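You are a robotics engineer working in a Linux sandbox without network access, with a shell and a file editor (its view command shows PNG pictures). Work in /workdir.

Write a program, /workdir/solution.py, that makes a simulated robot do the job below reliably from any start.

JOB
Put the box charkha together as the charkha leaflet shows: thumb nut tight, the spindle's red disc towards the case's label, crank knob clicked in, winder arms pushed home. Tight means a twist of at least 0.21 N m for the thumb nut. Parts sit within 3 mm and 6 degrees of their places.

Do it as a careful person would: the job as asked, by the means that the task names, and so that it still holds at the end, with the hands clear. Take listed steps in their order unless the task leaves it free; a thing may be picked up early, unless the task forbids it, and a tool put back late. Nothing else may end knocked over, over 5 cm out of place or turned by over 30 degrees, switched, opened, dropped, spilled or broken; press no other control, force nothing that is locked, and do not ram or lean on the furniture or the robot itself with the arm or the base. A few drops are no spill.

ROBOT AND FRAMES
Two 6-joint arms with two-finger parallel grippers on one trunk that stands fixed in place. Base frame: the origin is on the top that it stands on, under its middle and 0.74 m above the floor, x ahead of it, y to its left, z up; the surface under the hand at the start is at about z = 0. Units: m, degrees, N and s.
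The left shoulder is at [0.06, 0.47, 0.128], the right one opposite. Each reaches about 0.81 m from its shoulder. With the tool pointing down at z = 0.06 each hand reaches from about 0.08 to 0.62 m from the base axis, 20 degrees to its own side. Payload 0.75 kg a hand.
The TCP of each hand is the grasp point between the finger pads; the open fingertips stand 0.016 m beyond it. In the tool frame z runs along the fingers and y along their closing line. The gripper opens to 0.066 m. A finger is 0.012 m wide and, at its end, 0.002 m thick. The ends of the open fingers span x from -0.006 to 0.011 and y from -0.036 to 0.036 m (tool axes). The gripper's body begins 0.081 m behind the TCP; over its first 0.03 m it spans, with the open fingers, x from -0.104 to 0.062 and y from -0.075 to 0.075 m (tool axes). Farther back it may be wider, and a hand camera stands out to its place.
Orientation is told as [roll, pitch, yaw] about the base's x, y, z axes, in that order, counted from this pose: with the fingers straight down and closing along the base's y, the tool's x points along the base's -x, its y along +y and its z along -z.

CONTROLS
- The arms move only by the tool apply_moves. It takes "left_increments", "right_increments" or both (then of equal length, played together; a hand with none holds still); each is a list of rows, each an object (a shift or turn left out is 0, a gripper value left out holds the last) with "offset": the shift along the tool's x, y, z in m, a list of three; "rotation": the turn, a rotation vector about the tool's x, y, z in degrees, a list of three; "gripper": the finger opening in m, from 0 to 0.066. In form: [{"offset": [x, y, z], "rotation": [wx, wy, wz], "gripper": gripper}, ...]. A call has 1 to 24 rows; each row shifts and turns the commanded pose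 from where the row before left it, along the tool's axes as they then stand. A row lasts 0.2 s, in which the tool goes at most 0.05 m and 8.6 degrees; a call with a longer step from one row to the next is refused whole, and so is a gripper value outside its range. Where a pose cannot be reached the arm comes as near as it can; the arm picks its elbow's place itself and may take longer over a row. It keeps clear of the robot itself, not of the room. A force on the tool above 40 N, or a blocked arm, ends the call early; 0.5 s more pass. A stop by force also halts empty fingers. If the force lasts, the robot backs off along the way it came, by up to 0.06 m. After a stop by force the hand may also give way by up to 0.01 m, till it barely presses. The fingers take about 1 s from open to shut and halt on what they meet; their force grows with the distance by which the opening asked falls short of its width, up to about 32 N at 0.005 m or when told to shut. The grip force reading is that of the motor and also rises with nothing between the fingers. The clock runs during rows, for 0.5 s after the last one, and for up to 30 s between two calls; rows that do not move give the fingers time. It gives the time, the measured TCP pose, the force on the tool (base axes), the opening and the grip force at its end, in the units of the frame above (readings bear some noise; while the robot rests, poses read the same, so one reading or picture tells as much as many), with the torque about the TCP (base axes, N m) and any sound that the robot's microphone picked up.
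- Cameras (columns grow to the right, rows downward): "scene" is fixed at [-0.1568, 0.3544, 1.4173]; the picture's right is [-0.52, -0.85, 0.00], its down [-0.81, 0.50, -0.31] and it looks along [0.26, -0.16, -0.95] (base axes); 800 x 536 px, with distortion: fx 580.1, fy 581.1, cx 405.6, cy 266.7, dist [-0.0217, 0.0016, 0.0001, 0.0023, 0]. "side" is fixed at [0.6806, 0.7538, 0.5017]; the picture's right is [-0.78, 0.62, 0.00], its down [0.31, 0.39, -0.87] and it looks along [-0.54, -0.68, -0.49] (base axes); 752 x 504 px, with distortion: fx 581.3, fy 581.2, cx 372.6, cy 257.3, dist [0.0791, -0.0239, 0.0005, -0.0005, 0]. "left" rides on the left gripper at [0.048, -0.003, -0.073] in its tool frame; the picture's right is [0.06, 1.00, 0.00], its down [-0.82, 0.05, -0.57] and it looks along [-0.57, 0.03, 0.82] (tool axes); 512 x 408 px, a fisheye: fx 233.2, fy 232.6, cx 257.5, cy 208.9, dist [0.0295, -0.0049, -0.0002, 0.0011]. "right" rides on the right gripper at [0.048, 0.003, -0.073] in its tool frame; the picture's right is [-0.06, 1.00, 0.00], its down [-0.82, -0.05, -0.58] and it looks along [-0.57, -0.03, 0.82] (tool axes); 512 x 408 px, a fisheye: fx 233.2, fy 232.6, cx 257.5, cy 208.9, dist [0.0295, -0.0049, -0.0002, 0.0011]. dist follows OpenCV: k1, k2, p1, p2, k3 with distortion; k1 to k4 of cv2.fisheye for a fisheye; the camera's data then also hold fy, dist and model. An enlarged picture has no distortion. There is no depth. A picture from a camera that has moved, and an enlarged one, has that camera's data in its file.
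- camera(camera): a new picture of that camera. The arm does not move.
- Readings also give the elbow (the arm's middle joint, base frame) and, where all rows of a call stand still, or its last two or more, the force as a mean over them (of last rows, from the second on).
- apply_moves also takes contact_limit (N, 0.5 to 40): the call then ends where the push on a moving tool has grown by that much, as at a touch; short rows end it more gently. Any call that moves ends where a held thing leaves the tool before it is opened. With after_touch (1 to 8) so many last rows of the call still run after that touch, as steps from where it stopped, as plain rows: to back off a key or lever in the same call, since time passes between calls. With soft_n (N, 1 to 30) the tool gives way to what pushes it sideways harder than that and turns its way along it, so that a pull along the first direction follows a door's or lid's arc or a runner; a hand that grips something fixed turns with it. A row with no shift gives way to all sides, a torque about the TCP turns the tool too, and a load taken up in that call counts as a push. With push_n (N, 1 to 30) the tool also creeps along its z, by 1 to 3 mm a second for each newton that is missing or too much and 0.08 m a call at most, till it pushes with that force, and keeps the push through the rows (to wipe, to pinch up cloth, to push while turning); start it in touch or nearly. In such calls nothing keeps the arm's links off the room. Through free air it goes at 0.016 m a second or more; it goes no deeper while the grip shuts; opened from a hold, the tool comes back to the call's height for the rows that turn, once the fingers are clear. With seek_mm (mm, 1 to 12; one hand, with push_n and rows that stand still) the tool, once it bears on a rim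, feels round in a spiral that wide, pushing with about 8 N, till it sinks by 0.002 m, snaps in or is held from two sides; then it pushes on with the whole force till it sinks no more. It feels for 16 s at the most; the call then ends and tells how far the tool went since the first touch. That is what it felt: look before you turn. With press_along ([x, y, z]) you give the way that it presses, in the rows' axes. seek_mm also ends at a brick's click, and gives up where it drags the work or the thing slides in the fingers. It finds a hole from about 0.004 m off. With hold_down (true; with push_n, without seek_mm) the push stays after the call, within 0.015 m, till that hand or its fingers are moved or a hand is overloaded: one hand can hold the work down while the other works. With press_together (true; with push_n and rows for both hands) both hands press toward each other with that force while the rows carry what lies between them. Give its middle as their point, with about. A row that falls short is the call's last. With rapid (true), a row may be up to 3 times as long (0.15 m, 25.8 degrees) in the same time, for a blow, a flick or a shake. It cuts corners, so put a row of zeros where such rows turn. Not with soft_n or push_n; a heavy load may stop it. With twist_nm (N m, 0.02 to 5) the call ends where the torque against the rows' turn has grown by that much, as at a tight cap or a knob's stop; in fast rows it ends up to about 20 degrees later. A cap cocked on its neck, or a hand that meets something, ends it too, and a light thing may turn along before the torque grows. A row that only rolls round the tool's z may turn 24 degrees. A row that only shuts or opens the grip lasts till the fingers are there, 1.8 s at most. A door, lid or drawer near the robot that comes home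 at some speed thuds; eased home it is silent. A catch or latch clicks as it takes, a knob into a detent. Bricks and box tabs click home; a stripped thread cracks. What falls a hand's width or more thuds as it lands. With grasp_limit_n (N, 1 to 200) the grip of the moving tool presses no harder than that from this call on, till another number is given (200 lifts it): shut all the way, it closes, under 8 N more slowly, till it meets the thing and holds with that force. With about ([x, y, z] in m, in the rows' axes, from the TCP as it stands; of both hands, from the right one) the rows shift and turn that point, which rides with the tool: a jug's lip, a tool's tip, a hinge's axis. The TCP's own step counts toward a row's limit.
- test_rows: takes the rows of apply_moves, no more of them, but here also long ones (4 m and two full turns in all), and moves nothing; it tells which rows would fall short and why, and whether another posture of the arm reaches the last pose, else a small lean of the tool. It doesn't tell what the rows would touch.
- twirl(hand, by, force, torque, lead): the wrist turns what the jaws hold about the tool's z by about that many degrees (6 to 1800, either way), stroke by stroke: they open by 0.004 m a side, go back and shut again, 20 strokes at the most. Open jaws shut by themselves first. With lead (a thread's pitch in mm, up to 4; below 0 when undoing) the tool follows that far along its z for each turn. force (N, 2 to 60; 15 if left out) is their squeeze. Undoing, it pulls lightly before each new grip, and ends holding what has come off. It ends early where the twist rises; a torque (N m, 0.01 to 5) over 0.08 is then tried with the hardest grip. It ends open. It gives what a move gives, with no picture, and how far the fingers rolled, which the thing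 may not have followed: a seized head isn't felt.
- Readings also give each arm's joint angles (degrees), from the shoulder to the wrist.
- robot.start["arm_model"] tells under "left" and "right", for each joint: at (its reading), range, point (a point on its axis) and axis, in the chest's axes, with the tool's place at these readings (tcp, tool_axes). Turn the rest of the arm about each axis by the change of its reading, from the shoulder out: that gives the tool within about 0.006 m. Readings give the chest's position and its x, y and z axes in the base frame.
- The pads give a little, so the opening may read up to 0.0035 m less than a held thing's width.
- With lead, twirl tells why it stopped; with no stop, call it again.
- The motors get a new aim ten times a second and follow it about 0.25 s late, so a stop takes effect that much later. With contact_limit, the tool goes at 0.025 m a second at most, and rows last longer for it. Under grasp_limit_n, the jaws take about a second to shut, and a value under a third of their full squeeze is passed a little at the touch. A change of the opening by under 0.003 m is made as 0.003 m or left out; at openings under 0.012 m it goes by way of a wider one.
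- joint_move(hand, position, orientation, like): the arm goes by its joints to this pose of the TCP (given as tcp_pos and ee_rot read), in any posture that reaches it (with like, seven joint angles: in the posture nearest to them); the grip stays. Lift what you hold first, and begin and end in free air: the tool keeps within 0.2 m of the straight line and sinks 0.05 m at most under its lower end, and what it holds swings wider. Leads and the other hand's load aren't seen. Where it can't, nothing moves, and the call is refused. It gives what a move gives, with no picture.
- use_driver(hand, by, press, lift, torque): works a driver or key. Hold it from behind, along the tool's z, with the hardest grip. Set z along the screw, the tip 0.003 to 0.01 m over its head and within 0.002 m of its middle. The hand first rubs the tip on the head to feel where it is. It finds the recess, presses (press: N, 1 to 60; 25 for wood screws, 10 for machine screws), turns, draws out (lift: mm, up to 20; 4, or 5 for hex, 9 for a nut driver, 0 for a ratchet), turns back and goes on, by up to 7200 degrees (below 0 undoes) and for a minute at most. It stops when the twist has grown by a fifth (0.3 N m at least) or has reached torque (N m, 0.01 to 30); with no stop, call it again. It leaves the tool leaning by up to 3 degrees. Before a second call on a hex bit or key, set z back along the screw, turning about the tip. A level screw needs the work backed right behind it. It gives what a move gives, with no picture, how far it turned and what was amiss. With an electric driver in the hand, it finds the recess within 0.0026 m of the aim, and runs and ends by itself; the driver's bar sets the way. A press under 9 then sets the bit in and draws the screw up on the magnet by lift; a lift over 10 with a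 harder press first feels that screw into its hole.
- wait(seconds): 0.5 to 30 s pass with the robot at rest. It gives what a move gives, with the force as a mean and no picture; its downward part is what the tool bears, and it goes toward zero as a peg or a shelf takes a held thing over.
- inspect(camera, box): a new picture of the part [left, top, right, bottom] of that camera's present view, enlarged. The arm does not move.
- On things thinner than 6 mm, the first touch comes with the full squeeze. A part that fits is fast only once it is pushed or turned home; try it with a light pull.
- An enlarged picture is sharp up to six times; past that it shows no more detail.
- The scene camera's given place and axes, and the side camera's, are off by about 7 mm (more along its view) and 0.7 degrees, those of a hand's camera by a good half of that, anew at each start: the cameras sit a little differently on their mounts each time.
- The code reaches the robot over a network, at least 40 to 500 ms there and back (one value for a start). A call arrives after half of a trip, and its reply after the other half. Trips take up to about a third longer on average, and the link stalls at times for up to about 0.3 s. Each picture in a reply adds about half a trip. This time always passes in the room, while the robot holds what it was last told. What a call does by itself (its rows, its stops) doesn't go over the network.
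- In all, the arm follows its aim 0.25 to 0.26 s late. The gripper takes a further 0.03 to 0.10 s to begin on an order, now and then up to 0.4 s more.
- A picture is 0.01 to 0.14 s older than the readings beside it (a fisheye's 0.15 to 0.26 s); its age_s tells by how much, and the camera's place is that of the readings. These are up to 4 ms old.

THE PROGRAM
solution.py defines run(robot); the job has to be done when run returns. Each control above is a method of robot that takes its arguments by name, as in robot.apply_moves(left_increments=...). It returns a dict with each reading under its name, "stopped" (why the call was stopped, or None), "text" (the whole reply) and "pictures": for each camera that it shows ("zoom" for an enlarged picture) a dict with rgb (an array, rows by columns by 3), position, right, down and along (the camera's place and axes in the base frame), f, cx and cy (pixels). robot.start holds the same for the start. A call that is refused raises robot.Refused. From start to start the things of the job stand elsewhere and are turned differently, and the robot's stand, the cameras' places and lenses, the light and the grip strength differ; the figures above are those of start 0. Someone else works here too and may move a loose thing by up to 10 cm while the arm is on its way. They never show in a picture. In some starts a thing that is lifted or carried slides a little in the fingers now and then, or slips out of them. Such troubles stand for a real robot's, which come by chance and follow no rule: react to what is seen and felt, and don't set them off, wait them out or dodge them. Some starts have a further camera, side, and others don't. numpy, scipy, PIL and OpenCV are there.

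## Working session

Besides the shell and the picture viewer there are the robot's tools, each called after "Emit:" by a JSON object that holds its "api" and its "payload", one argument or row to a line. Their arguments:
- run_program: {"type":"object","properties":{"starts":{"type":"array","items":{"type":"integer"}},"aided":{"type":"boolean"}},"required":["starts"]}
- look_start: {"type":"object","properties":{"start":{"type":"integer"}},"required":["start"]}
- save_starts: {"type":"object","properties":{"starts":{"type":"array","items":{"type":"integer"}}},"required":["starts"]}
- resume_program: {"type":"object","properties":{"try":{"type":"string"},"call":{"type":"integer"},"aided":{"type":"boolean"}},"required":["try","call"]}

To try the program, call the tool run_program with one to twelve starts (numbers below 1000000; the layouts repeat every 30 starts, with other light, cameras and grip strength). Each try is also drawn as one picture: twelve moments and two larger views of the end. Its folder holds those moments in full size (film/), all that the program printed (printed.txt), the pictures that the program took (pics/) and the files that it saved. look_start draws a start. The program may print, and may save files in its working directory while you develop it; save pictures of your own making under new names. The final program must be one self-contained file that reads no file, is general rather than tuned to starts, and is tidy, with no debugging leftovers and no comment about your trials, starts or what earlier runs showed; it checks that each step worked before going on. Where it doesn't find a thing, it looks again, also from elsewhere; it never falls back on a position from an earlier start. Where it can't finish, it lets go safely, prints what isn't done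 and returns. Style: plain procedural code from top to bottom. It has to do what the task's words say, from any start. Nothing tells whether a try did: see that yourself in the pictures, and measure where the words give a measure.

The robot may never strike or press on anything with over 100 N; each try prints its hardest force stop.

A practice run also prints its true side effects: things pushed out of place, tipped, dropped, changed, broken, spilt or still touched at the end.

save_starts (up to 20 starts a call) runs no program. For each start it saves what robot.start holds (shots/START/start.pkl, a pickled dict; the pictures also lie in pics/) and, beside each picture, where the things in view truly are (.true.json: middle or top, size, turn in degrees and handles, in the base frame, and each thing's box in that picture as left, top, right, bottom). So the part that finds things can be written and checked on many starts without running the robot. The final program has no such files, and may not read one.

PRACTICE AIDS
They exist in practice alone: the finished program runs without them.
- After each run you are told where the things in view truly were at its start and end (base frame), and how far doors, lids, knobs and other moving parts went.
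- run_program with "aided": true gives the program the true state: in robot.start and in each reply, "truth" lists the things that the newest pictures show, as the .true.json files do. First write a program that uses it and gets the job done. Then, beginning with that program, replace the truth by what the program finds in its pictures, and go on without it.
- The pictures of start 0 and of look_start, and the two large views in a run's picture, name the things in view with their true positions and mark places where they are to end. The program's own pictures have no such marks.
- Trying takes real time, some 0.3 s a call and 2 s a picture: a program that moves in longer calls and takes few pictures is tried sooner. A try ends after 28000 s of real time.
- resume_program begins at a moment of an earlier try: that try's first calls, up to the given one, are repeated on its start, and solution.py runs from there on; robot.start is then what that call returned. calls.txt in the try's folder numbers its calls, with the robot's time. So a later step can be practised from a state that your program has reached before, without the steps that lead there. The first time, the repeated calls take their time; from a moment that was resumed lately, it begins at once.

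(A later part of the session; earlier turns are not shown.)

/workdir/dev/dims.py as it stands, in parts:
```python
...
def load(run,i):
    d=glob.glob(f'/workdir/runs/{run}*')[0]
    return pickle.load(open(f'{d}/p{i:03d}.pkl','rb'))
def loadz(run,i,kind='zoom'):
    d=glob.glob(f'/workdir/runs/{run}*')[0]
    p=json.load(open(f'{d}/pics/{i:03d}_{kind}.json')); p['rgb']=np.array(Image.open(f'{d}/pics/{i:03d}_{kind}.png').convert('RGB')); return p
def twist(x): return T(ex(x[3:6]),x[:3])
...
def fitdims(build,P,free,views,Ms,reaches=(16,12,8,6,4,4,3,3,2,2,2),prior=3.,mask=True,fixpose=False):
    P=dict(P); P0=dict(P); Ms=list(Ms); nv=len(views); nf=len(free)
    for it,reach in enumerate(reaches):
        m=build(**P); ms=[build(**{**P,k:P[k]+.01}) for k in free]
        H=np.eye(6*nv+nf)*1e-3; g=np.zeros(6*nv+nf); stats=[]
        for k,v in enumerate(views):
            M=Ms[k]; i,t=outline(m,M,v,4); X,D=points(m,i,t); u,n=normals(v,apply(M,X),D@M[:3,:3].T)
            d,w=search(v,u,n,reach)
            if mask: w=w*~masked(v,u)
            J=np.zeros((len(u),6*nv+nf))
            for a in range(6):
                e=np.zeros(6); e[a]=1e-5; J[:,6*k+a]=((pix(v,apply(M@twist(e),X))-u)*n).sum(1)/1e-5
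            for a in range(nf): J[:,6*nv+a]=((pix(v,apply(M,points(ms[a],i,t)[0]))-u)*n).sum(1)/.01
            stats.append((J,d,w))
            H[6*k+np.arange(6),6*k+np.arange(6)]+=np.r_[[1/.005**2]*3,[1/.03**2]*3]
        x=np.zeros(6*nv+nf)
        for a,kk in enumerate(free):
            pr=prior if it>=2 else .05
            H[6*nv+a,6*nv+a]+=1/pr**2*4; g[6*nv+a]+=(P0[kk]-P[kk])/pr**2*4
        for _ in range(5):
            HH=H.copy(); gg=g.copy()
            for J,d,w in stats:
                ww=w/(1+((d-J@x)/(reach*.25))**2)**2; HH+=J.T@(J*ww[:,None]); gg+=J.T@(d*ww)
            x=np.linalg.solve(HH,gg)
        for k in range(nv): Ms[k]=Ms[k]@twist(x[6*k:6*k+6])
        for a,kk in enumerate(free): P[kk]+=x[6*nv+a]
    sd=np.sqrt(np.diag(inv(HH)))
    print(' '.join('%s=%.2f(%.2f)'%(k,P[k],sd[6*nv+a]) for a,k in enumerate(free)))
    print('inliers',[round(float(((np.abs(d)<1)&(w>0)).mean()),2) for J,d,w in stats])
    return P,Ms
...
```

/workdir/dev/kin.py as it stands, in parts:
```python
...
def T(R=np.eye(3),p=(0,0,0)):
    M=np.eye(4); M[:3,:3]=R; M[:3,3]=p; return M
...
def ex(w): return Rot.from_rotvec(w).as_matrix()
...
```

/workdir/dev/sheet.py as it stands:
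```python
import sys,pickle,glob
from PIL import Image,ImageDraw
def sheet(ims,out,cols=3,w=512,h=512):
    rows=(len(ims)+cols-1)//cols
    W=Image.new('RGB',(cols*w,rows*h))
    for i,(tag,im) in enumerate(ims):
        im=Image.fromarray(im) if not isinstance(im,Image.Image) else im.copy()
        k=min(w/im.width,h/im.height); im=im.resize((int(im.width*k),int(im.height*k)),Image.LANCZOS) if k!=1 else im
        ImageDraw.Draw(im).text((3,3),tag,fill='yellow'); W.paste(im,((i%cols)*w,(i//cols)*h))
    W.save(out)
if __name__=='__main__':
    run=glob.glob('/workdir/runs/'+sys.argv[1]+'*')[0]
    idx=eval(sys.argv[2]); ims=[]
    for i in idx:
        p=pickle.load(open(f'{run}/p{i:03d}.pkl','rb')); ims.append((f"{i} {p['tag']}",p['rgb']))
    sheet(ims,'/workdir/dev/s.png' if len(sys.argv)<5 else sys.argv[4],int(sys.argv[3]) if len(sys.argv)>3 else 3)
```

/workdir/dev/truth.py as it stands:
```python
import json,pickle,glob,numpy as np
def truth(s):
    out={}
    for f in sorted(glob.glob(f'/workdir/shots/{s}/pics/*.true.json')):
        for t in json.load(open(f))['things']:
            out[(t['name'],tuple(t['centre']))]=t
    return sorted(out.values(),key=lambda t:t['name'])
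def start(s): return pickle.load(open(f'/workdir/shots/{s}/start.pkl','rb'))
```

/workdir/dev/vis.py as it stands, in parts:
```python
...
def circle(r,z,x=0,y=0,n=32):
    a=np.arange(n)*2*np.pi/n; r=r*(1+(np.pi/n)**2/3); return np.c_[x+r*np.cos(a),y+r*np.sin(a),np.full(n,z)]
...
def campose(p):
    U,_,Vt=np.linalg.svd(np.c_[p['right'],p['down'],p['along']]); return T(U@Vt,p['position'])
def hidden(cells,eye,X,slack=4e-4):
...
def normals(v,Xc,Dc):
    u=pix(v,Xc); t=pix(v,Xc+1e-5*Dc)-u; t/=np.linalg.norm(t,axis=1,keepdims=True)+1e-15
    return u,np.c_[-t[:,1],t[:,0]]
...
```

View /workdir/dev/s.png

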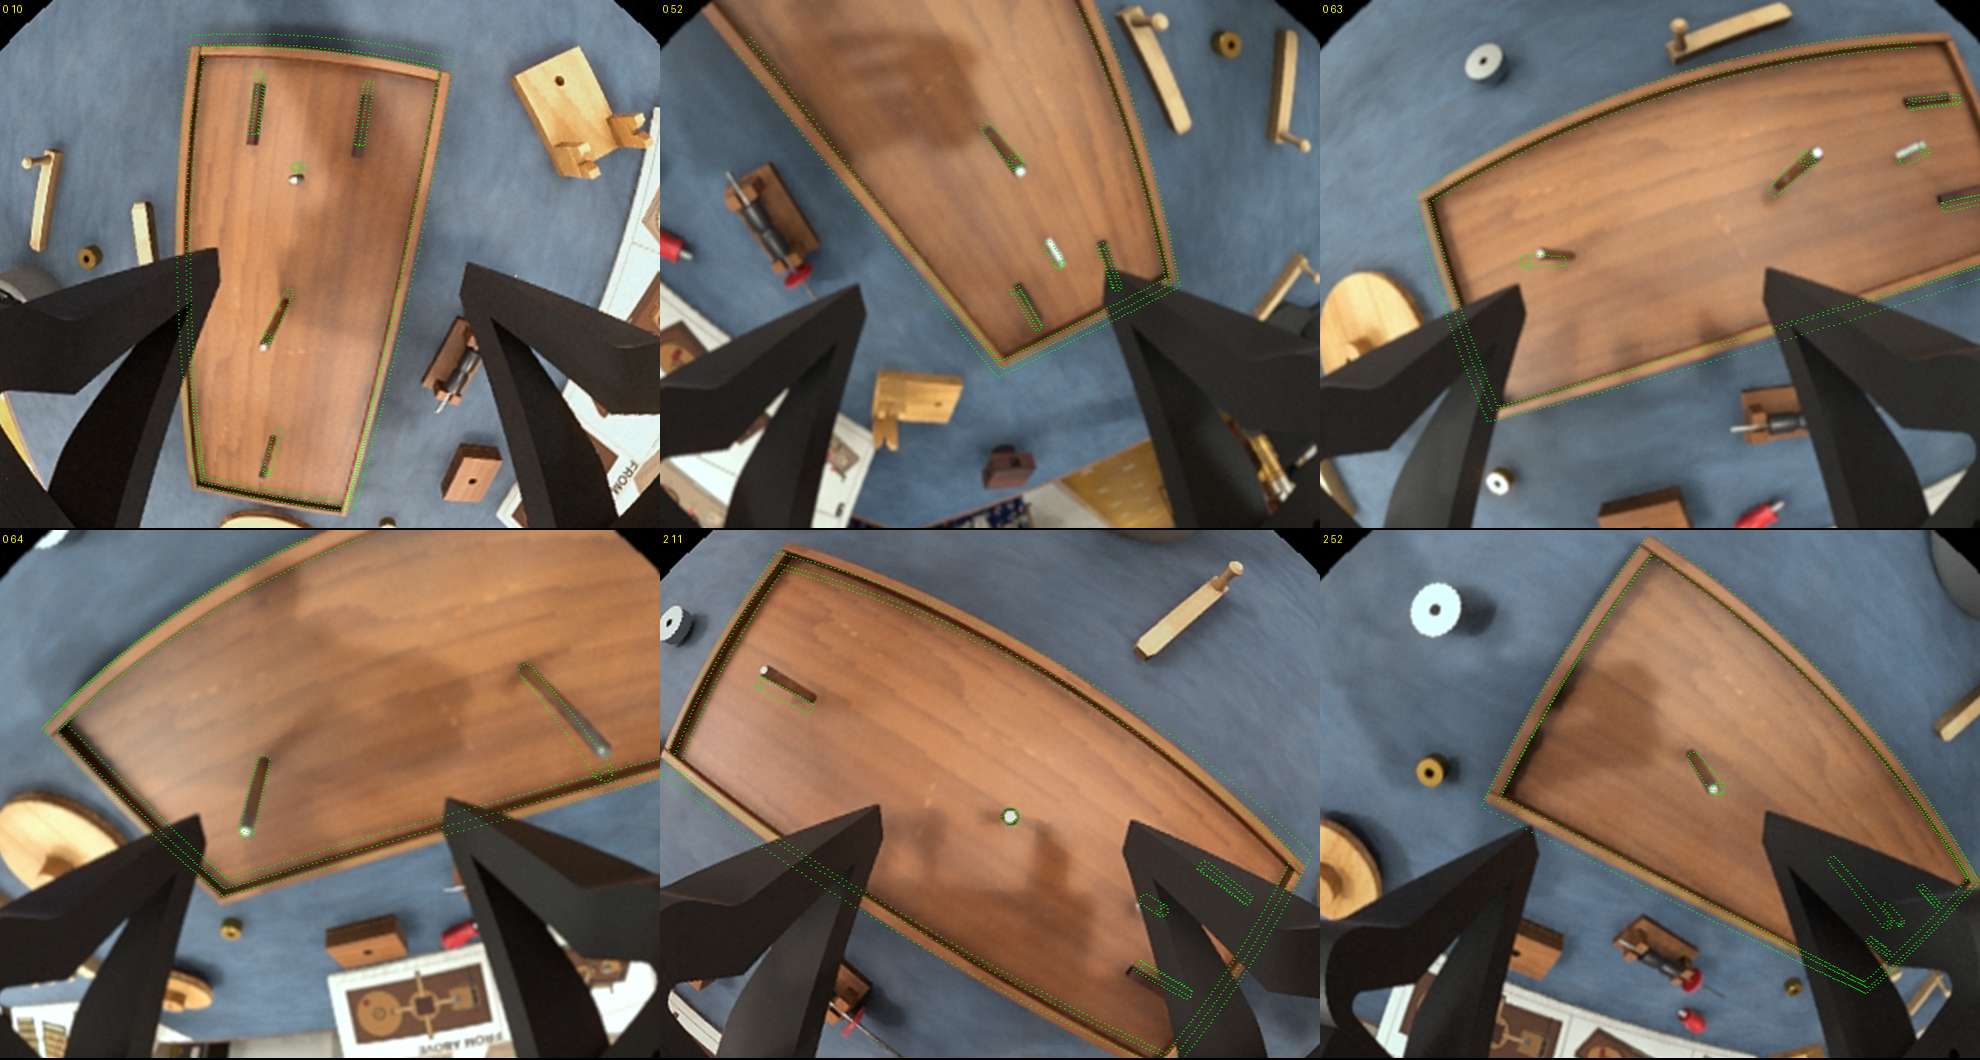

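```bash
cd /workdir/dev; cat > v1.py <<'EOF'
from dims import *
ims=[]
for i in (1,3,5,7,0,4):
    v=load('007_start3',i); im=(255*(v['rgb']/255.)**.55).astype(np.uint8); im=cv2.resize(im,None,fx=1.25,fy=1.25,interpolation=cv2.INTER_CUBIC)
    for k in range(0,512,50):
        cv2.putText(im,str(k),(int(k*1.25),12),0,.35,(255,255,0)); cv2.putText(im,str(k),(0,int(k*1.25)+4),0,.35,(255,255,0))
        for j in range(0,512,50): cv2.circle(im,(int(k*1.25),int(j*1.25)),1,(255,255,0),-1)
    ims.append(('',im)); print(v['f'],v['cx'],v['cy'],v['read']['left_grip_width'])
sheet(ims,'s.png',3,640,640)
EOF
python3 v1.py
```

```text
412.5 255.8 208.7 0.0659
412.5 255.8 208.7 0.045
412.5 255.8 208.7 0.025
412.5 255.8 208.7 0.0
233.2 257.5 208.9 0.0659
233.2 257.5 208.9 0.025
```

View /workdir/dev/s.png

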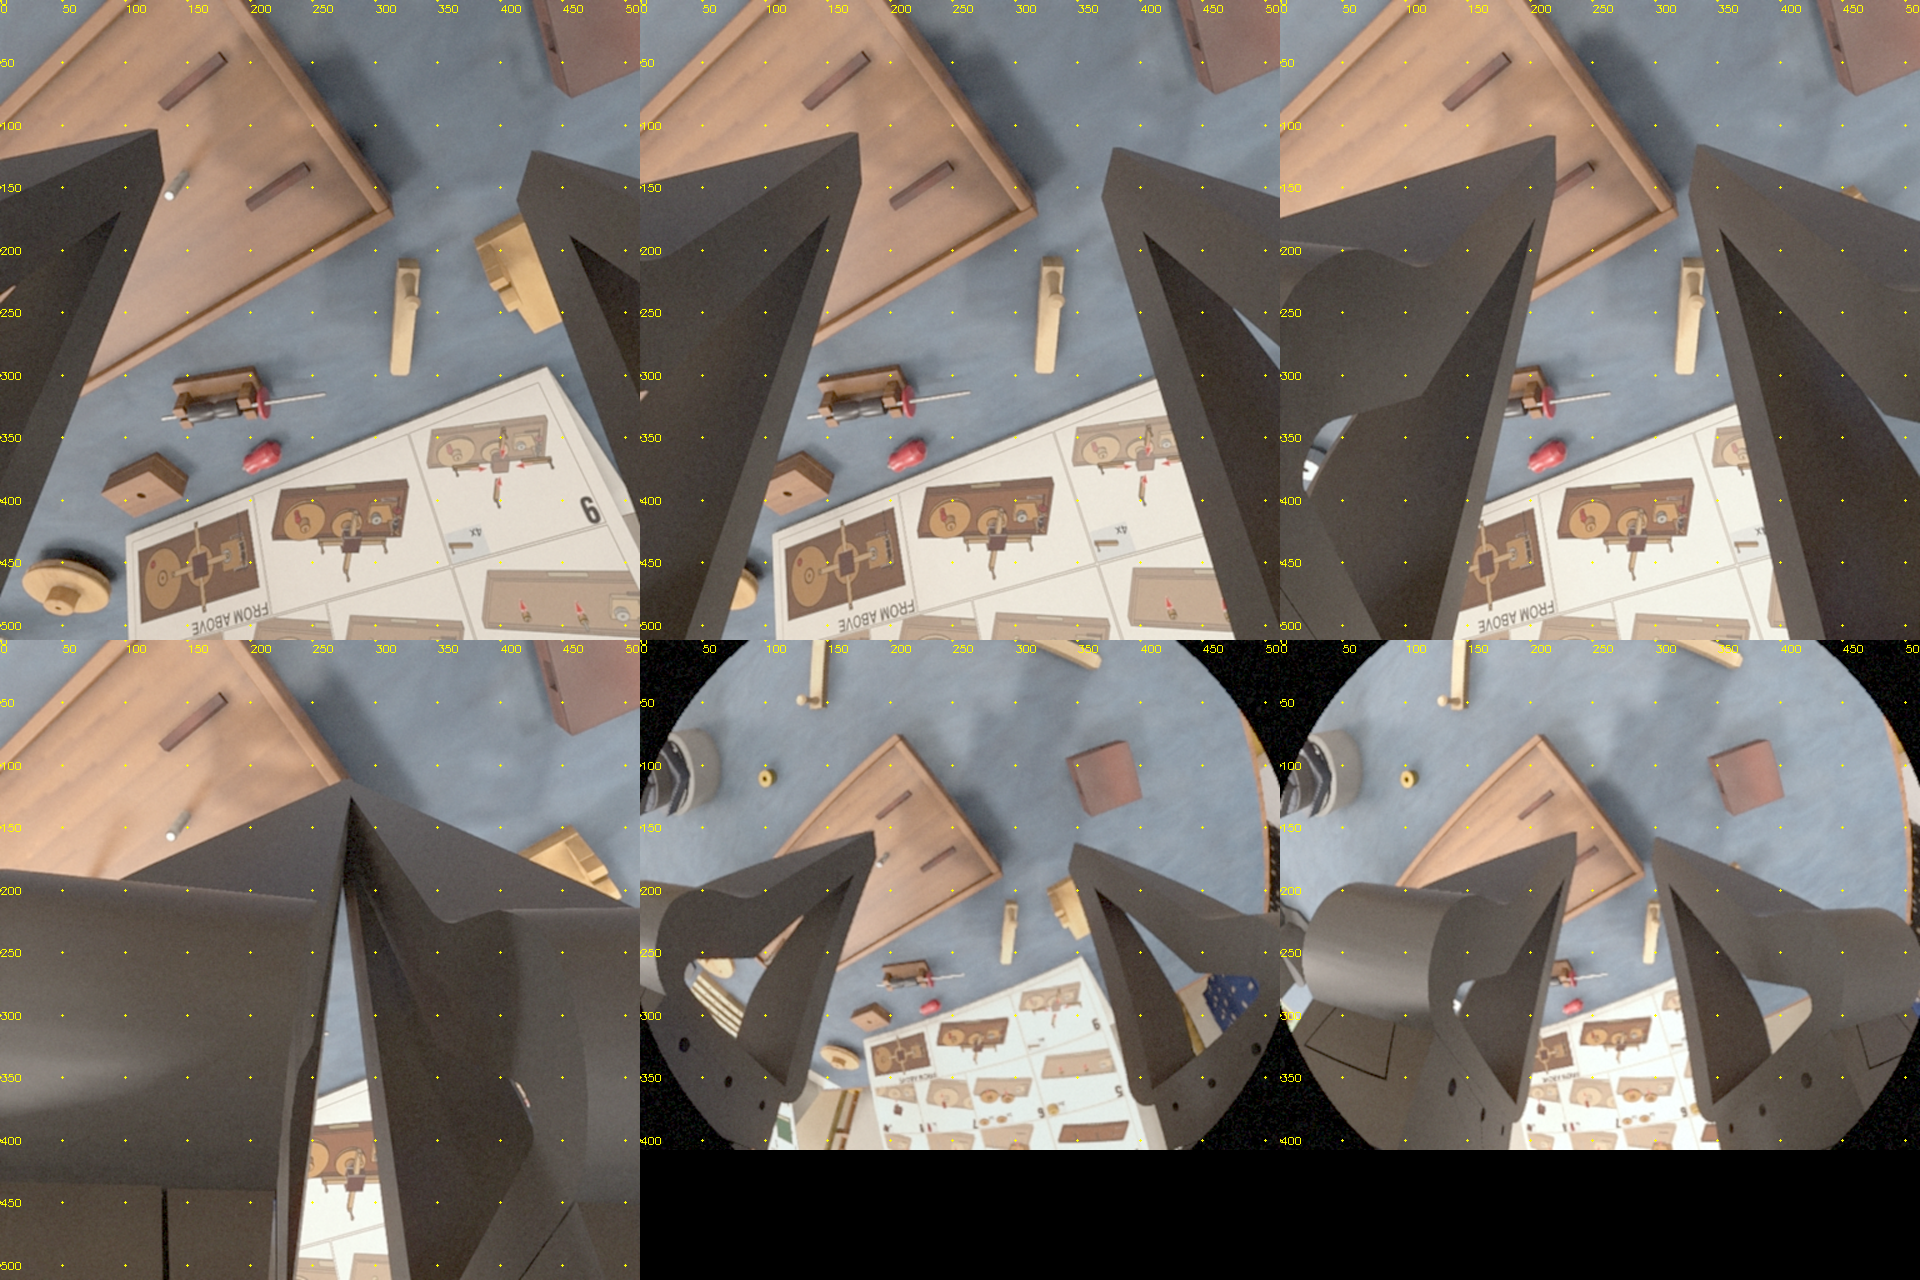

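```bash
mkdir -p /workdir/src; cd /workdir/src; cat > a_math.py <<'EOF'
"""Put the box charkha together, part by part, in the order of its leaflet.

The hand cameras do all the measuring: 3D models of the parts, the case and the
fingers are fitted to the edges in their pictures.
"""
import numpy as np
import cv2
from scipy.optimize import least_squares
from scipy.spatial.transform import Rotation

MM = 1e-3
DEG = np.pi / 180
UP = np.array([0.0, 0.0, 1.0])
inv = np.linalg.inv
norm = np.linalg.norm


# ---------------------------------------------------------------- poses

def rot_x(a):
    c, s = np.cos(a), np.sin(a)
    return np.array([[1, 0, 0], [0, c, -s], [0, s, c]])


def rot_y(a):
    c, s = np.cos(a), np.sin(a)
    return np.array([[c, 0, s], [0, 1, 0], [-s, 0, c]])


def rot_z(a):
    c, s = np.cos(a), np.sin(a)
    return np.array([[c, -s, 0], [s, c, 0], [0, 0, 1]])


def rot(vector):
    return cv2.Rodrigues(np.asarray(vector, float))[0]


def rotvec(R):
    return Rotation.from_matrix(R[:3, :3]).as_rotvec()


def pose(R=np.eye(3), p=(0, 0, 0)):
    M = np.eye(4)
    M[:3, :3] = R
    M[:3, 3] = p
    return M


def shift(x, y, z):
    return pose(p=(x, y, z))


def twist(x):
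    """Pose from a shift and a rotation vector."""
    return pose(rot(x[3:6]), x[:3])


def untwist(M):
    return np.r_[M[:3, 3], rotvec(M)]


def apply(M, X):
    return np.asarray(X) @ M[:3, :3].T + M[:3, 3]


def unit(v):
    return v / (norm(v, axis=-1, keepdims=True) + 1e-15)


def wrap(a, period=2 * np.pi):
    return (a + period / 2) % period - period / 2


def heading(v):
    return np.arctan2(v[1], v[0])


def tilt_of(M):
    return np.arccos(np.clip(M[2, 2], -1, 1))


def turn_onto(a, b):
    """The shortest rotation that takes the direction a to the direction b."""
    axis = np.cross(a, b)
    return rot(unit(axis) * np.arctan2(norm(axis), np.dot(a, b)))


def upright(p, yaw=0.0):
    return pose(rot_z(yaw), p)


EOF
cat > b_solids.py <<'EOF'
# ---------------------------------------------------------------- solid models (sizes in mm)

def cell(normals, points, corners, colour):
    """A convex piece of a model: its planes, bounding sphere and colour."""
    corners = corners.reshape(-1, 3)
    middle = (corners.min(0) + corners.max(0)) / 2
    return {"planes": np.c_[normals, (normals * points).sum(1)], "middle": middle,
            "radius": norm(corners - middle, axis=1).max(), "colour": np.array(colour, float)}


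def loft(rings, colour):
    """A solid through parallel convex polygons. An edge is its two ends and its two face normals."""
    V = np.asarray(rings, float) * MM
    cap = unit(np.cross(V[0], np.roll(V[0], -1, 0)).sum(0))
    if cap @ (V[-1].mean(0) - V[0].mean(0)) < 0:
        V, cap = V[:, ::-1], -cap
    W = np.roll(V, -1, 1)
    n = unit(np.cross(W[1:] - V[:-1], V[1:] - W[:-1]))
    caps = np.tile(cap, (1, V.shape[1], 1))
    bands = np.concatenate([-caps, n, caps])
    edges = np.concatenate([np.stack([V, W, bands[:-1], bands[1:]], 2).reshape(-1, 4, 3),
                            np.stack([V[:-1], V[1:], n, np.roll(n, 1, 1)], 2).reshape(-1, 4, 3)])
    cells = [cell(np.vstack([n[k], -cap, cap]), np.vstack([V[k], V[k, 0], V[k + 1, 0]]), V[k:k + 2], colour)
             for k in range(len(V) - 1) if (V[k + 1, 0] - V[k, 0]) @ cap > 1e-6]
    return {"edges": edges, "cells": cells}


def rect(x0, x1, y0, y1, z):
    return [(x0, y0, z), (x1, y0, z), (x1, y1, z), (x0, y1, z)]


def circle(r, z, x=0.0, y=0.0, n=32):
    a = np.arange(n) * 2 * np.pi / n
    r = r * (1 + (np.pi / n) ** 2 / 3)
    return np.c_[x + r * np.cos(a), y + r * np.sin(a), np.full(n, z)]


def box(x0, x1, y0, y1, z0, z1, colour):
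    return loft([rect(x0, x1, y0, y1, z0), rect(x0, x1, y0, y1, z1)], colour)


def lathe(profile, colour, x=0.0, y=0.0, n=32):
    return loft([circle(r, z, x, y, n) for r, z in profile], colour)


def bulk(model):
    """The model as something that only hides what lies behind it."""
    return {"edges": model["edges"][:0], "cells": model["cells"]}


def opening(ring, normal, colour):
    """A hole's mouth, as a dark patch on a face."""
    ring, normal = np.asarray(ring, float), np.asarray(normal, float)
    patch = loft([ring - 0.1 * normal, ring + 0.02 * normal], colour)
    return {"edges": patch["edges"][len(ring):2 * len(ring)], "cells": patch["cells"]}


def join(*models):
    return {"edges": np.concatenate([m["edges"] for m in models]), "cells": sum((m["cells"] for m in models), [])}


def placed(model, M):
    R, p = M[:3, :3], M[:3, 3]
    edges = model["edges"] @ R.T
    edges[:, :2] += p
    cells = []
    for c in model["cells"]:
        n = c["planes"][:, :3] @ R.T
        cells.append(dict(c, planes=np.c_[n, c["planes"][:, 3] + n @ p], middle=R @ c["middle"] + p))
    return {"edges": edges, "cells": cells}


EOF
cat > d_fit.py <<'EOF'
# ---------------------------------------------------------------- fitting models to pictures

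def pixels(view, X):
    """Where points of the camera's frame lie in the picture."""
    x, y, z = X[..., 0], X[..., 1], X[..., 2]
    if view.get("model") == "fisheye":
        r = np.hypot(x, y) + 1e-12
        t = np.arctan2(r, z)
        k1, k2, k3, k4 = view["dist"]
        s = t * (1 + t * t * (k1 + t * t * (k2 + t * t * (k3 + t * t * k4)))) / r
    else:
        s = 1 / np.maximum(z, 1e-3)
    return np.stack([view["cx"] + view["f"] * s * x, view["cy"] + view.get("fy", view["f"]) * s * y], -1)


def in_picture(view, u, margin=4):
    h, w = view["rgb"].shape[:2]
    ok = (u[..., 0] > margin) & (u[..., 0] < w - 1 - margin) & (u[..., 1] > margin) & (u[..., 1] < h - 1 - margin)
    if view.get("model") == "fisheye":
        ok &= np.hypot(u[..., 0] - view["cx"], u[..., 1] - view["cy"]) < 0.48 * w - margin
    return ok


def tones(rgb):
    """Brightness and two hue channels, on a log scale so that shadows change only the first."""
    g = np.log(np.asarray(rgb, np.float32) + 24)
    return np.stack([g.mean(-1) / 0.3, (g[..., 0] - g[..., 2]) / 0.22, (g[..., 0] - g[..., 1]) / 0.18], -1)


def cast(scene, eye, rays):
    """Distance to, and shaded colour of, the first solid along each ray."""
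    depth = np.full(len(rays), 9.0)
    colour = np.tile(np.array(CLOTH, float), (len(rays), 1))
    for model, M in scene:
        R = M[:3, :3]
        o, d = (eye - M[:3, 3]) @ R, rays @ R
        for c in model["cells"]:
            to = c["middle"] - o
            near = np.flatnonzero(to @ to - np.maximum(d @ to, 0) ** 2 < c["radius"] ** 2)
            if len(near) == 0:
                continue
            n = c["planes"][:, :3]
            rate = d[near] @ n.T
            t = (c["planes"][:, 3] - n @ o) / np.where(rate == 0, 1e-12, rate)
            entry = np.where(rate < 0, t, -1.0)
            face = entry.argmax(1)
            first = entry[np.arange(len(near)), face]
            hit = (first > 0) & (first < np.where(rate >= 0, t, 9.0).min(1)) & (first < depth[near])
            depth[near[hit]] = first[hit]
            colour[near[hit]] = c["colour"] * (0.5 + 0.5 * np.maximum(n[face[hit]] @ R[2], -0.3))[:, None]
    return depth, colour


def outline(model, M, view, others=(), gap=5.0, most=450):
    """Sample points on the model's visible edges, with the step in tone expected across each."""
    C = view["pose"]
    eye, E = C[:3, 3], model["edges"]
    to_eye = apply(inv(M), eye) - E[:, 0]
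    front, front2 = (to_eye * E[:, 2]).sum(1) > 0, (to_eye * E[:, 3]).sum(1) > 0
    index = np.flatnonzero((front != front2) | (front & ((E[:, 2] * E[:, 3]).sum(1) < 0.87)))
    K = inv(C) @ M
    steps = np.linspace(0, 1, 9)
    ends = apply(K, E[index, :1] + steps[:, None] * (E[index, 1:2] - E[index, :1]))
    u = pixels(view, ends)
    seen = in_picture(view, u, -60) & (ends[..., 2] > 0.01)
    length = np.minimum(norm(np.diff(u, axis=1), axis=2), 300) * (seen[:, 1:] | seen[:, :-1])
    total = np.r_[0, np.cumsum(length)]
    gap = max(gap, total[-1] / (2 * most))
    at = np.arange(gap / 2, total[-1], gap)
    k = np.searchsorted(total, at) - 1
    edge, part = index[k // 8], (k % 8 + (at - total[k]) / (total[k + 1] - total[k])) / 8
    X = E[edge, 0] + part[:, None] * (E[edge, 1] - E[edge, 0])
    D = unit(E[edge, 1] - E[edge, 0])
    ok = in_picture(view, pixels(view, apply(K, X)))
    edge, part, X, D = edge[ok], part[ok], X[ok], D[ok]
    to = apply(M, X) - eye
    ray = unit(to)
    across = unit(np.cross(ray, D @ M[:3, :3].T)) / view["f"]
    depth, colour = cast([(model, M), *others], eye, np.vstack([unit(ray + across), unit(ray - across)]))
    depth, colour = depth.reshape(2, -1), colour.reshape(2, -1, 3)
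    step = tones(colour[0]) - tones(colour[1])
    slack = 0.6 * MM + 4 * norm(to, axis=1) / view["f"]
    ok = (depth.max(0) > norm(to, axis=1) - slack) & (depth.min(0) > norm(to, axis=1) - 6 * slack)
    ok &= norm(step, axis=1) > 0.4
    return {"X": X[ok], "D": D[ok], "step": unit(step[ok]), "edge": edge[ok], "part": part[ok],
            "weight": np.minimum(1, norm(step[ok], axis=1) / 2)}


def linearise(samples, M, view):
    """Pixels and normals of the samples, and how the pixels move with a twist of the model."""
    K = inv(view["pose"]) @ M
    X = samples["X"]
    P = apply(K, X)
    u = pixels(view, P)
    J = np.stack([(pixels(view, P + 1e-6 * K[:3, a]) - u) / 1e-6 for a in range(3)], 2)
    tangent = unit((J @ samples["D"][..., None])[..., 0])
    return u, np.c_[-tangent[:, 1], tangent[:, 0]], np.concatenate([J, np.cross(X[:, None], J)], 2)


def toned(view, level=0):
    """The picture's tones, halved in size so many times."""
    levels = view.setdefault("tones", [])
    while len(levels) <= level:
        levels.append(cv2.pyrDown(levels[-1]) if levels else tones(view["rgb"]))
    return levels[level]


def likeness(change, step):
    """How well measured changes in tone agree with the expected steps, from 0 to 1."""
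    along = np.maximum((change * step).sum(-1), 0) ** 2
    return along / (along + 0.25) * along / ((change * change).sum(-1) + 1e-6)


def read_at(image, u):
    u = u.astype(np.float32)
    return cv2.remap(image, u[..., 0], u[..., 1], cv2.INTER_LINEAR, borderMode=cv2.BORDER_REPLICATE)


def search(sets, M, spread, rng, count=700):
    """A coarse-to-fine random search for the twist that lays the samples on like edges."""
    lin = []
    for view, samples in sets:
        pick = slice(None, None, 1 + len(samples["X"]) * len(sets) // 160)
        lin.append((view, samples["step"][pick].astype(np.float32), samples["weight"][pick],
                    *[a[pick] for a in linearise(samples, M, view)]))
    x = rng.standard_normal((count, 6)) @ spread.T
    x[0], size, to_sigma = 0, 1.0, inv(spread)
    while True:
        score, finest = -0.01 * (norm(x @ to_sigma.T, axis=1) ** 2) / 6, True
        for view, step, weight, u, n, J in lin:
            reach = size * np.sqrt(((n[:, None] @ J @ spread) ** 2).sum((1, 2)).mean())
            level = int(np.clip(np.ceil(np.log2(reach / 3.5)), 0, 4))
            finest &= reach < 1.6
            at = (u + (x @ J.reshape(-1, 6).T).reshape(len(x), -1, 2)) / 2 ** level
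            image = toned(view, level)
            change = read_at(image, at + 1.3 * n) - read_at(image, at - 1.3 * n)
            score += likeness(change, step) @ weight / weight.sum() / len(lin)
        best = x[np.argsort(-score)[:12]]
        if finest or size < 0.02:
            return best[0]
        size /= 2
        x = best[np.arange(count // 2) % 12] + size * rng.standard_normal((count // 2, 6)) @ spread.T
        x[:12] = best


def edge_offsets(view, samples, u, n, reach):
    """For each sample, the distance along its normal to the likeliest edge, and that edge's likeness."""
    s = np.arange(-reach - 3, reach + 3.01, 0.5)
    line = u[:, None] + s[:, None] * n[:, None]
    side = 1.5 * np.c_[n[:, 1], -n[:, 0]][:, None]
    profile = sum(read_at(toned(view), line + k * side) for k in (-1, 0, 1)) / 3
    k = np.arange(-5, 6) * 0.5
    kernel = k * np.exp(-k * k / 1.3)
    change = cv2.filter2D(profile, -1, (3 * kernel / (kernel @ k))[None].astype(np.float32))[:, 5:-5]
    s = s[6:-6]
    along = (change * samples["step"][:, None]).sum(2)
    peak = (along[:, 1:-1] > along[:, :-2]) & (along[:, 1:-1] >= along[:, 2:])
    like = likeness(change[:, 1:-1], samples["step"][:, None]) * peak
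    j, i = (like * np.exp(-(s / reach) ** 2)).argmax(1), np.arange(len(u))
    a, b, c = along[i, j], along[i, j + 1], along[i, j + 2]
    return s[j] + np.clip(0.25 * (a - c) / np.minimum(a - 2 * b + c, -1e-6), -0.5, 0.5), like[i, j]


def fit(model, start, views, sigma, others=(), coarse=True):
    """Fit a model to pictures. sigma says how far it may be from start, along and about its own axes.

    Returns the pose, the share of its outline that lies on like edges, and the pose's covariance.
    """
    spread = np.diag(sigma) if np.ndim(sigma) == 1 else sigma
    prior = inv(spread @ spread.T)
    M, H, score = start, prior, 0.0
    for stage, reaches in enumerate([(), (4, 3), (2.5, 2, 2)]):
        if stage == 0 and not coarse:
            continue
        sets = [(v, outline(model, M, v, others)) for v in views]
        sets = [(v, s) for v, s in sets if len(s["X"]) >= 8]
        if not sets:
            return start, 0.0, inv(prior)
        if stage == 0:
            M = M @ twist(search(sets, M, spread, np.random.default_rng(0)))
        for reach in reaches:
            rows = []
            for view, samples in sets:
                u, n, J = linearise(samples, M, view)
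                d, like = edge_offsets(view, samples, u, n, reach)
                rows.append(np.c_[(n[:, None] @ J)[:, 0], d, like, samples["weight"]])
            rows = np.vstack(rows)
            J, d, like, weight = rows[:, :6], *rows[:, 6:].T
            x, away = np.zeros(6), untwist(inv(start) @ M)
            for _ in range(4):
                w = like * weight / (1 + ((d - J @ x) / (0.35 * reach)) ** 2) ** 2
                H = prior + J.T @ (J * w[:, None])
                x = np.linalg.solve(H, J.T @ (w * d) - prior @ away)
            M = M @ twist(x)
            score = np.average(np.minimum(1, like / 0.4) * (np.abs(d - J @ x) < 1.2), weights=weight)
    return M, score, inv(H)


EOF
cd ../dev; cat > core.py <<'EOF'
import glob as _g
exec(compile(''.join(open('/workdir/src/'+f).read() for f in ('a_math.py','b_solids.py','d_fit.py')),'core','exec'))
import pickle,json,glob,inspect as _insp
from PIL import Image
from sheet import sheet
import kin
CLOTH=(95,115,135); TEAK=(170,115,78); BEECH=(225,178,112); ROSE=(105,64,58); STEEL=(170,158,145); BLACK=(62,60,60); BRASS=(205,165,60); RED=(215,40,45); HOLE=(45,32,22); ALU=(190,192,192)
def campose(p):
    U,_,Vt=np.linalg.svd(np.c_[p['right'],p['down'],p['along']]); return pose(U@Vt,p['position'])
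def load(run,i):
    d=glob.glob(f'/workdir/runs/{run}*')[0]
    v=pickle.load(open(f'{d}/p{i:03d}.pkl','rb')); v['pose']=campose(v); return v
def loadz(run,i,kind='zoom'):
    d=glob.glob(f'/workdir/runs/{run}*')[0]
    p=json.load(open(f'{d}/pics/{i:03d}_{kind}.json')); p['rgb']=np.array(Image.open(f'{d}/pics/{i:03d}_{kind}.png').convert('RGB')); p['pose']=campose(p); return p
def draw(v,items,others=(),scale=1,gamma=.8):
    im=cv2.resize((255*(v['rgb']/255.)**gamma).astype(np.uint8),None,fx=scale,fy=scale,interpolation=cv2.INTER_CUBIC)
    for k,(m,M) in enumerate(items):
        s=outline(m,M,v,[o for j,o in enumerate(items) if j!=k]+list(others),5/scale,1500)
        for p in (pixels(v,apply(inv(v['pose'])@M,s['X']))+.5)*scale-.5:
            x,y=int(round(p[0])),int(round(p[1])); im[y,x:x+2]=[(0,255,0),(0,255,255),(255,0,255)][k%3]
    return im
def defaults(f): return {k:v.default for k,v in _insp.signature(f).parameters.items() if v.default is not _insp.Parameter.empty}
def fitdims(build,P,free,groups,reaches=(6,5,4,4,3,3,2,2,2),prior=2.,sig=(.005,.03),anchor=False):
    """groups: dict(views=[..], M=pose, others=fn(view)->list, kw=fn(view)->extra build args)"""
    P=dict(P); P0=dict(P); nv=len(groups); nf=len(free)
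    for g in groups: g.setdefault('M0',g['M'].copy())
    for it,reach in enumerate(reaches):
        cache={}
        H=np.zeros((6*nv+nf,)*2); g0=np.zeros(6*nv+nf); stats=[]
        for k,g in enumerate(groups):
            M=g['M']
            for v in g['views']:
                kw=g['kw'](v) if 'kw' in g else {}; key=str(kw)
                if key not in cache: cache[key]=(build(**P,**kw),[build(**{**P,f:P[f]+.01},**kw)['edges'] for f in free])
                m,ms=cache[key]
                s=outline(m,M,v,g['others'](v) if 'others' in g else (),4,600)
                if len(s['X'])<5: continue
                u,n,J2=linearise(s,M,v); d,w=edge_offsets(v,s,u,n,reach)
                J=np.zeros((len(u),6+nf)); J[:,:6]=(n[:,None]@J2)[:,0]
                for a,E in enumerate(ms):
                    e=s['edge']; X=E[e,0]+s['part'][:,None]*(E[e,1]-E[e,0]); J[:,6+a]=((X-s['X'])*J[:,:3]).sum(1)/.01
                stats.append((np.r_[6*k+np.arange(6),6*nv+np.arange(nf)],J,d,w*s['weight']))
            pr=np.r_[[1/sig[0]**2]*3,[1/sig[1]**2]*3]
            H[6*k+np.arange(6),6*k+np.arange(6)]+=pr
            if anchor: g0[6*k:6*k+6]-=pr*untwist(inv(g['M0'])@M)
        for a,f in enumerate(free): H[6*nv+a,6*nv+a]+=4/prior**2; g0[6*nv+a]+=(P0[f]-P[f])*4/prior**2
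        x=np.zeros(6*nv+nf)
        for _ in range(4):
            HH=H.copy(); gg=g0.copy()
            for ix,J,d,w in stats:
                ww=w/(1+((d-J@x[ix])/(reach*.35))**2)**2; HH[np.ix_(ix,ix)]+=J.T@(J*ww[:,None]); gg[ix]+=J.T@(d*ww)
            x=np.linalg.solve(HH,gg)
        for k,g in enumerate(groups): g['M']=g['M']@twist(x[6*k:6*k+6])
        for a,f in enumerate(free): P[f]+=x[6*nv+a]
    sd=np.sqrt(np.diag(inv(HH)))
    print(' '.join('%s=%.2f(%.2f)'%(k,P[k],sd[6*nv+a]) for a,k in enumerate(free)))
    q=[float(((np.abs(d)<1)&(w>.1)).mean()) for ix,J,d,w in stats]; print('inliers',np.round(q if len(q)<14 else np.percentile(q,[0,10,50,90]),2))
    return P
def pnp(v,M,X,U):
    X=np.array(X,float)*MM; K=inv(v['pose'])
    s=least_squares(lambda x:np.r_[(pixels(v,apply(K@M@twist(x),X))-U).ravel(),x[:3]/.02,x[3:]/.1],np.zeros(6))
    return M@twist(s.x)
def about(C,M,st,sr):
    """spread (object twist) for camera-centred uncertainty"""
    K=inv(M)@C; R=K[:3,:3]; p=K[:3,3]; A=np.zeros((6,6)); A[:3,:3]=R*st; A[3:,3:]=R*sr; A[:3,3:]=np.cross(p,R.T).T*sr
    return A
MOUNT={h:pose(kin.ex(np.zeros(3))@np.linalg.svd(np.array([[.0595*s,-.8158,-.5753],[.9982,.0487*s,.0344*s],[.0,-.5762,.8173]]))[0]@np.linalg.svd(np.array([[.0595*s,-.8158,-.5753],[.9982,.0487*s,.0344*s],[.0,-.5762,.8173]]))[2],[.048,-.003*s,-.0733]) for h,s in (('left',1),('right',-1))}
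EOF
cat > d_fing.py <<'EOF'
from core import *
from truth import start
def fingers(g,x0=-6.,x1=6.,t=2.,y0=0.,zt=16.,X0=-12.,X1=12.,Y=30.,Y0=0.,zb=-35.):
    out=[]
    for s in (1,-1):
        f=loft([rect(X0,X1,s*(g/2+Y0),s*(g/2+Y),zb),rect(x0,x1,s*(g/2+y0),s*(g/2+t),zt)],BLACK)
        out+=[f,bulk(box(-20,22,s*(g/2+.5),s*(g/2+70),-70,zb,BLACK))]
    return join(*out)
if __name__=='__main__':
    # triangulate corner points from three openings
    obs={'A_out':[(121,103),(168,105.5),(213,107.5)],'A_in':[(125.5,103),(174,105.5),(220,108)],'B':[(131.5,145),(177,146),(220,146)]}
    obsR={'A_out':[(430,121),(383,117.5),(338,115)],'A_in':[(424,120),(377,117),(333,114)],'B':[(413,161),(369,156),(327,154)]}
    v=load('007_start3',1); G=[.0659,.045,.025]
    def res(x):
        K=inv(MOUNT['left']@shift(0,x[9],0)); r=[]
        for k,n in enumerate(obs):
            for j,g in enumerate(G):
                X=x[3*k:3*k+3]+[0,g/2,0]
                r+=list(pixels(v,apply(K,X*[1,-1,1]))-obs[n][j])+list(pixels(v,apply(K,X))-obsR[n][j])
        return r
    s=least_squares(res,np.r_[0,0,.016,0,0,.016,0,0,.016,0]); print(np.round(s.x*1000,1),s.cost)
    for s_ in (0,2,3,5):
      for i in (0,41):
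        v=load(f'007_start{s_}',i); print(np.round(untwist(inv(MOUNT[v['cam']])@inv(kin.pose(v['read'],v['cam']))@v['pose'])*[1e3,1e3,1e3,57,57,57],2))
EOF
python3 d_fing.py
```

```text
[ 75.6   1.4  58.1  75.8   0.1  57.7  66.5  -0.1  56.6 -76.5] 9.723195680083132
[0.46 0.23 0.76 0.02 0.05 0.04]
[-0.42 -0.4  -0.75  0.01 -0.04 -0.02]
[-0.52  0.6   0.43 -0.06  0.05  0.08]
[ 0.7  -0.06 -0.17  0.04 -0.08  0.02]
[-0.45  0.01  0.32  0.04  0.05  0.09]
[ 0.31  0.88  0.22  0.   -0.07  0.02]
[-0.01  0.79  0.78  0.05  0.02  0.03]
[-0.02 -0.55 -0.47  0.02  0.03  0.  ]
```

```bash
cd /workdir/dev; sed -i "s/K=inv(MOUNT\['left'\]@shift(0,x\[9\],0))/K=inv(shift(0,x[9],0)@MOUNT['left'])/; s/for s_ in (0,2,3,5):/for s_ in (0,):/; s/for i in (0,41):/for i in list(range(0,14))+[41,42,43,49,51,52]:/" d_fing.py; python3 d_fing.py
```

```text
[13.2  1.4 14.  13.4  0.1 13.6  4.1 -0.1 12.5 -3.7] 9.723195680083837
[0.46 0.23 0.76 0.02 0.05 0.04]
[0.46 0.23 0.76 0.02 0.05 0.04]
[ 0.58  0.37  0.62  0.05 -0.02 -0.02]
[ 0.52  0.31  0.57  0.05 -0.02 -0.02]
[ 0.6   0.23  0.62 -0.02 -0.02 -0.02]
[ 0.6   0.23  0.62 -0.02 -0.02 -0.02]
[0.78 0.29 0.77 0.04 0.01 0.06]
[0.72 0.22 0.73 0.04 0.01 0.06]
[ 0.17  0.27  0.74 -0.01 -0.02  0.06]
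[ 0.27  0.24  0.71 -0.01 -0.02  0.07]
[ 0.94 -0.22  0.22  0.07  0.06 -0.02]
[-0.8   0.09  0.3   0.05 -0.06  0.04]
[-0.8   0.09  0.3   0.05 -0.05  0.04]
[ 0.14  0.14  0.73  0.03 -0.05  0.03]
[-0.42 -0.4  -0.75  0.01 -0.04 -0.02]
[-0.42 -0.4  -0.75 -0.   -0.04 -0.02]
[-0.32 -0.58 -0.87  0.03 -0.14  0.01]
[-0.81  0.21 -0.31  0.06 -0.04 -0.  ]
[ 0.62  0.26 -0.3   0.19 -0.06  0.02]
[ 0.26 -0.37 -0.71  0.04 -0.08 -0.04]
```

```bash
cd /workdir/dev; cat > d_fing.py <<'EOF'
from core import *
from truth import start
def fingers(g,x0=2.,x1=11.,t=1.4,y0=0.,zt=16.,zt0=14.,X0=-12.,X1=14.,Y=30.,Y0=0.,zb=-35.):
    out=[]
    for s in (1,-1):
        f=loft([rect(X0,X1,s*(g/2+Y0),s*(g/2+Y),zb),rect(x0,x1,s*(g/2+y0),s*(g/2+t),zt)],BLACK)
        f['edges']=f['edges'][4:]
        out+=[f,bulk(box(-22,26,s*(g/2+2.5),s*(g/2+70),-70,zb+8,BLACK))]
    return join(*out)
BACK=[(bulk(box(-900,900,-900,900,300,310,(340,340,340))),np.eye(4))]
if __name__=='__main__':
    P=defaults(fingers); P.update(x0=4.1,x1=13.3,zt=13.3)
    G=[]
    for s in (0,2,3,5):
        for h,o in (('left',0),('right',41)):
            V=[load(f'007_start{s}',o+i) for i in range(6)]
            for v in V: v['pose']=MOUNT[h]; v['g']=v['read'][h+'_grip_width']*1000
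            M,sc,_=fit(fingers(V[1]['g'],**P),np.eye(4),V[:2],[.004]*3+[.005]*3,BACK)
            print(s,h,np.round(untwist(M)*[1e3,1e3,1e3,57,57,57],1),round(sc,2))
            G.append(dict(views=V,M=M,M0=np.eye(4),others=lambda v:BACK,kw=lambda v:{'g':v['g']}))
    P=fitdims(fingers,P,[k for k in P if k not in('zb','zt0')],G,(16,14,12,10,8,6,4,3,3,2,2),prior=10,sig=(.0025,.004),anchor=True)
    for g in G: print(np.round(untwist(g['M'])*[1e3,1e3,1e3,57,57,57],1))
    sheet([('',draw(v,[(fingers(v['g'],**P),g['M'])],BACK,1,.55)) for g in G[4:6] for v in (g['views'][1],g['views'][5],g['views'][0])],'s.png',3,512,512)
EOF
time python3 d_fing.py
```

```text
0 left [ 0.1  2.2  6.1  0.1 -0.1 -0. ] 0.3
0 right [-4.7 -2.8  4.4 -0.  -0.   0. ] 0.29
2 left [-6.1  3.3  2.2 -0.1 -0.   0. ] 0.32
2 right [-7.8  0.2  3.4 -0.1 -0.   0.2] 0.21
3 left [ 2.3  3.6 -0.3 -0.1 -0.   0.1] 0.27
3 right [-7.1  2.7  5.4 -0.1 -0.   0.1] 0.29
5 left [-0.  -2.8 -4.3  0.1 -0.  -0.1] 0.28
5 right [-5.3 -5.1 -0.1 -0.  -0.   0. ] 0.24
x0=-1.93(0.84) x1=8.04(0.84) t=1.53(0.09) y0=-0.08(0.03) zt=15.87(0.87) X0=-20.28(0.90) X1=17.84(0.86) Y=25.20(0.47) Y0=5.07(0.10)
inliers [0.67 0.72 0.78 0.85]
[ 4.1  2.3  3.6  0.4 -0.1  0.2]
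[-1.4 -2.6  1.6  0.4  0.3 -0.3]
[-2.2  3.4 -0.4  0.   0.1  0.2]
[-6.7 -1.3  4.8  0.  -0.2 -0.3]
[ 5.5  3.7 -2.9 -0.1  0.2 -0.1]
[-3.7  2.6  2.5 -0.2 -0.1 -0.1]
[ 3.2 -2.9 -7.  -0.1 -0.   0.2]
[-2.7 -6.  -1.  -0.1 -0.1 -0.3]
real	0m3.063s
user	0m3.451s
sys	0m0.172s
```

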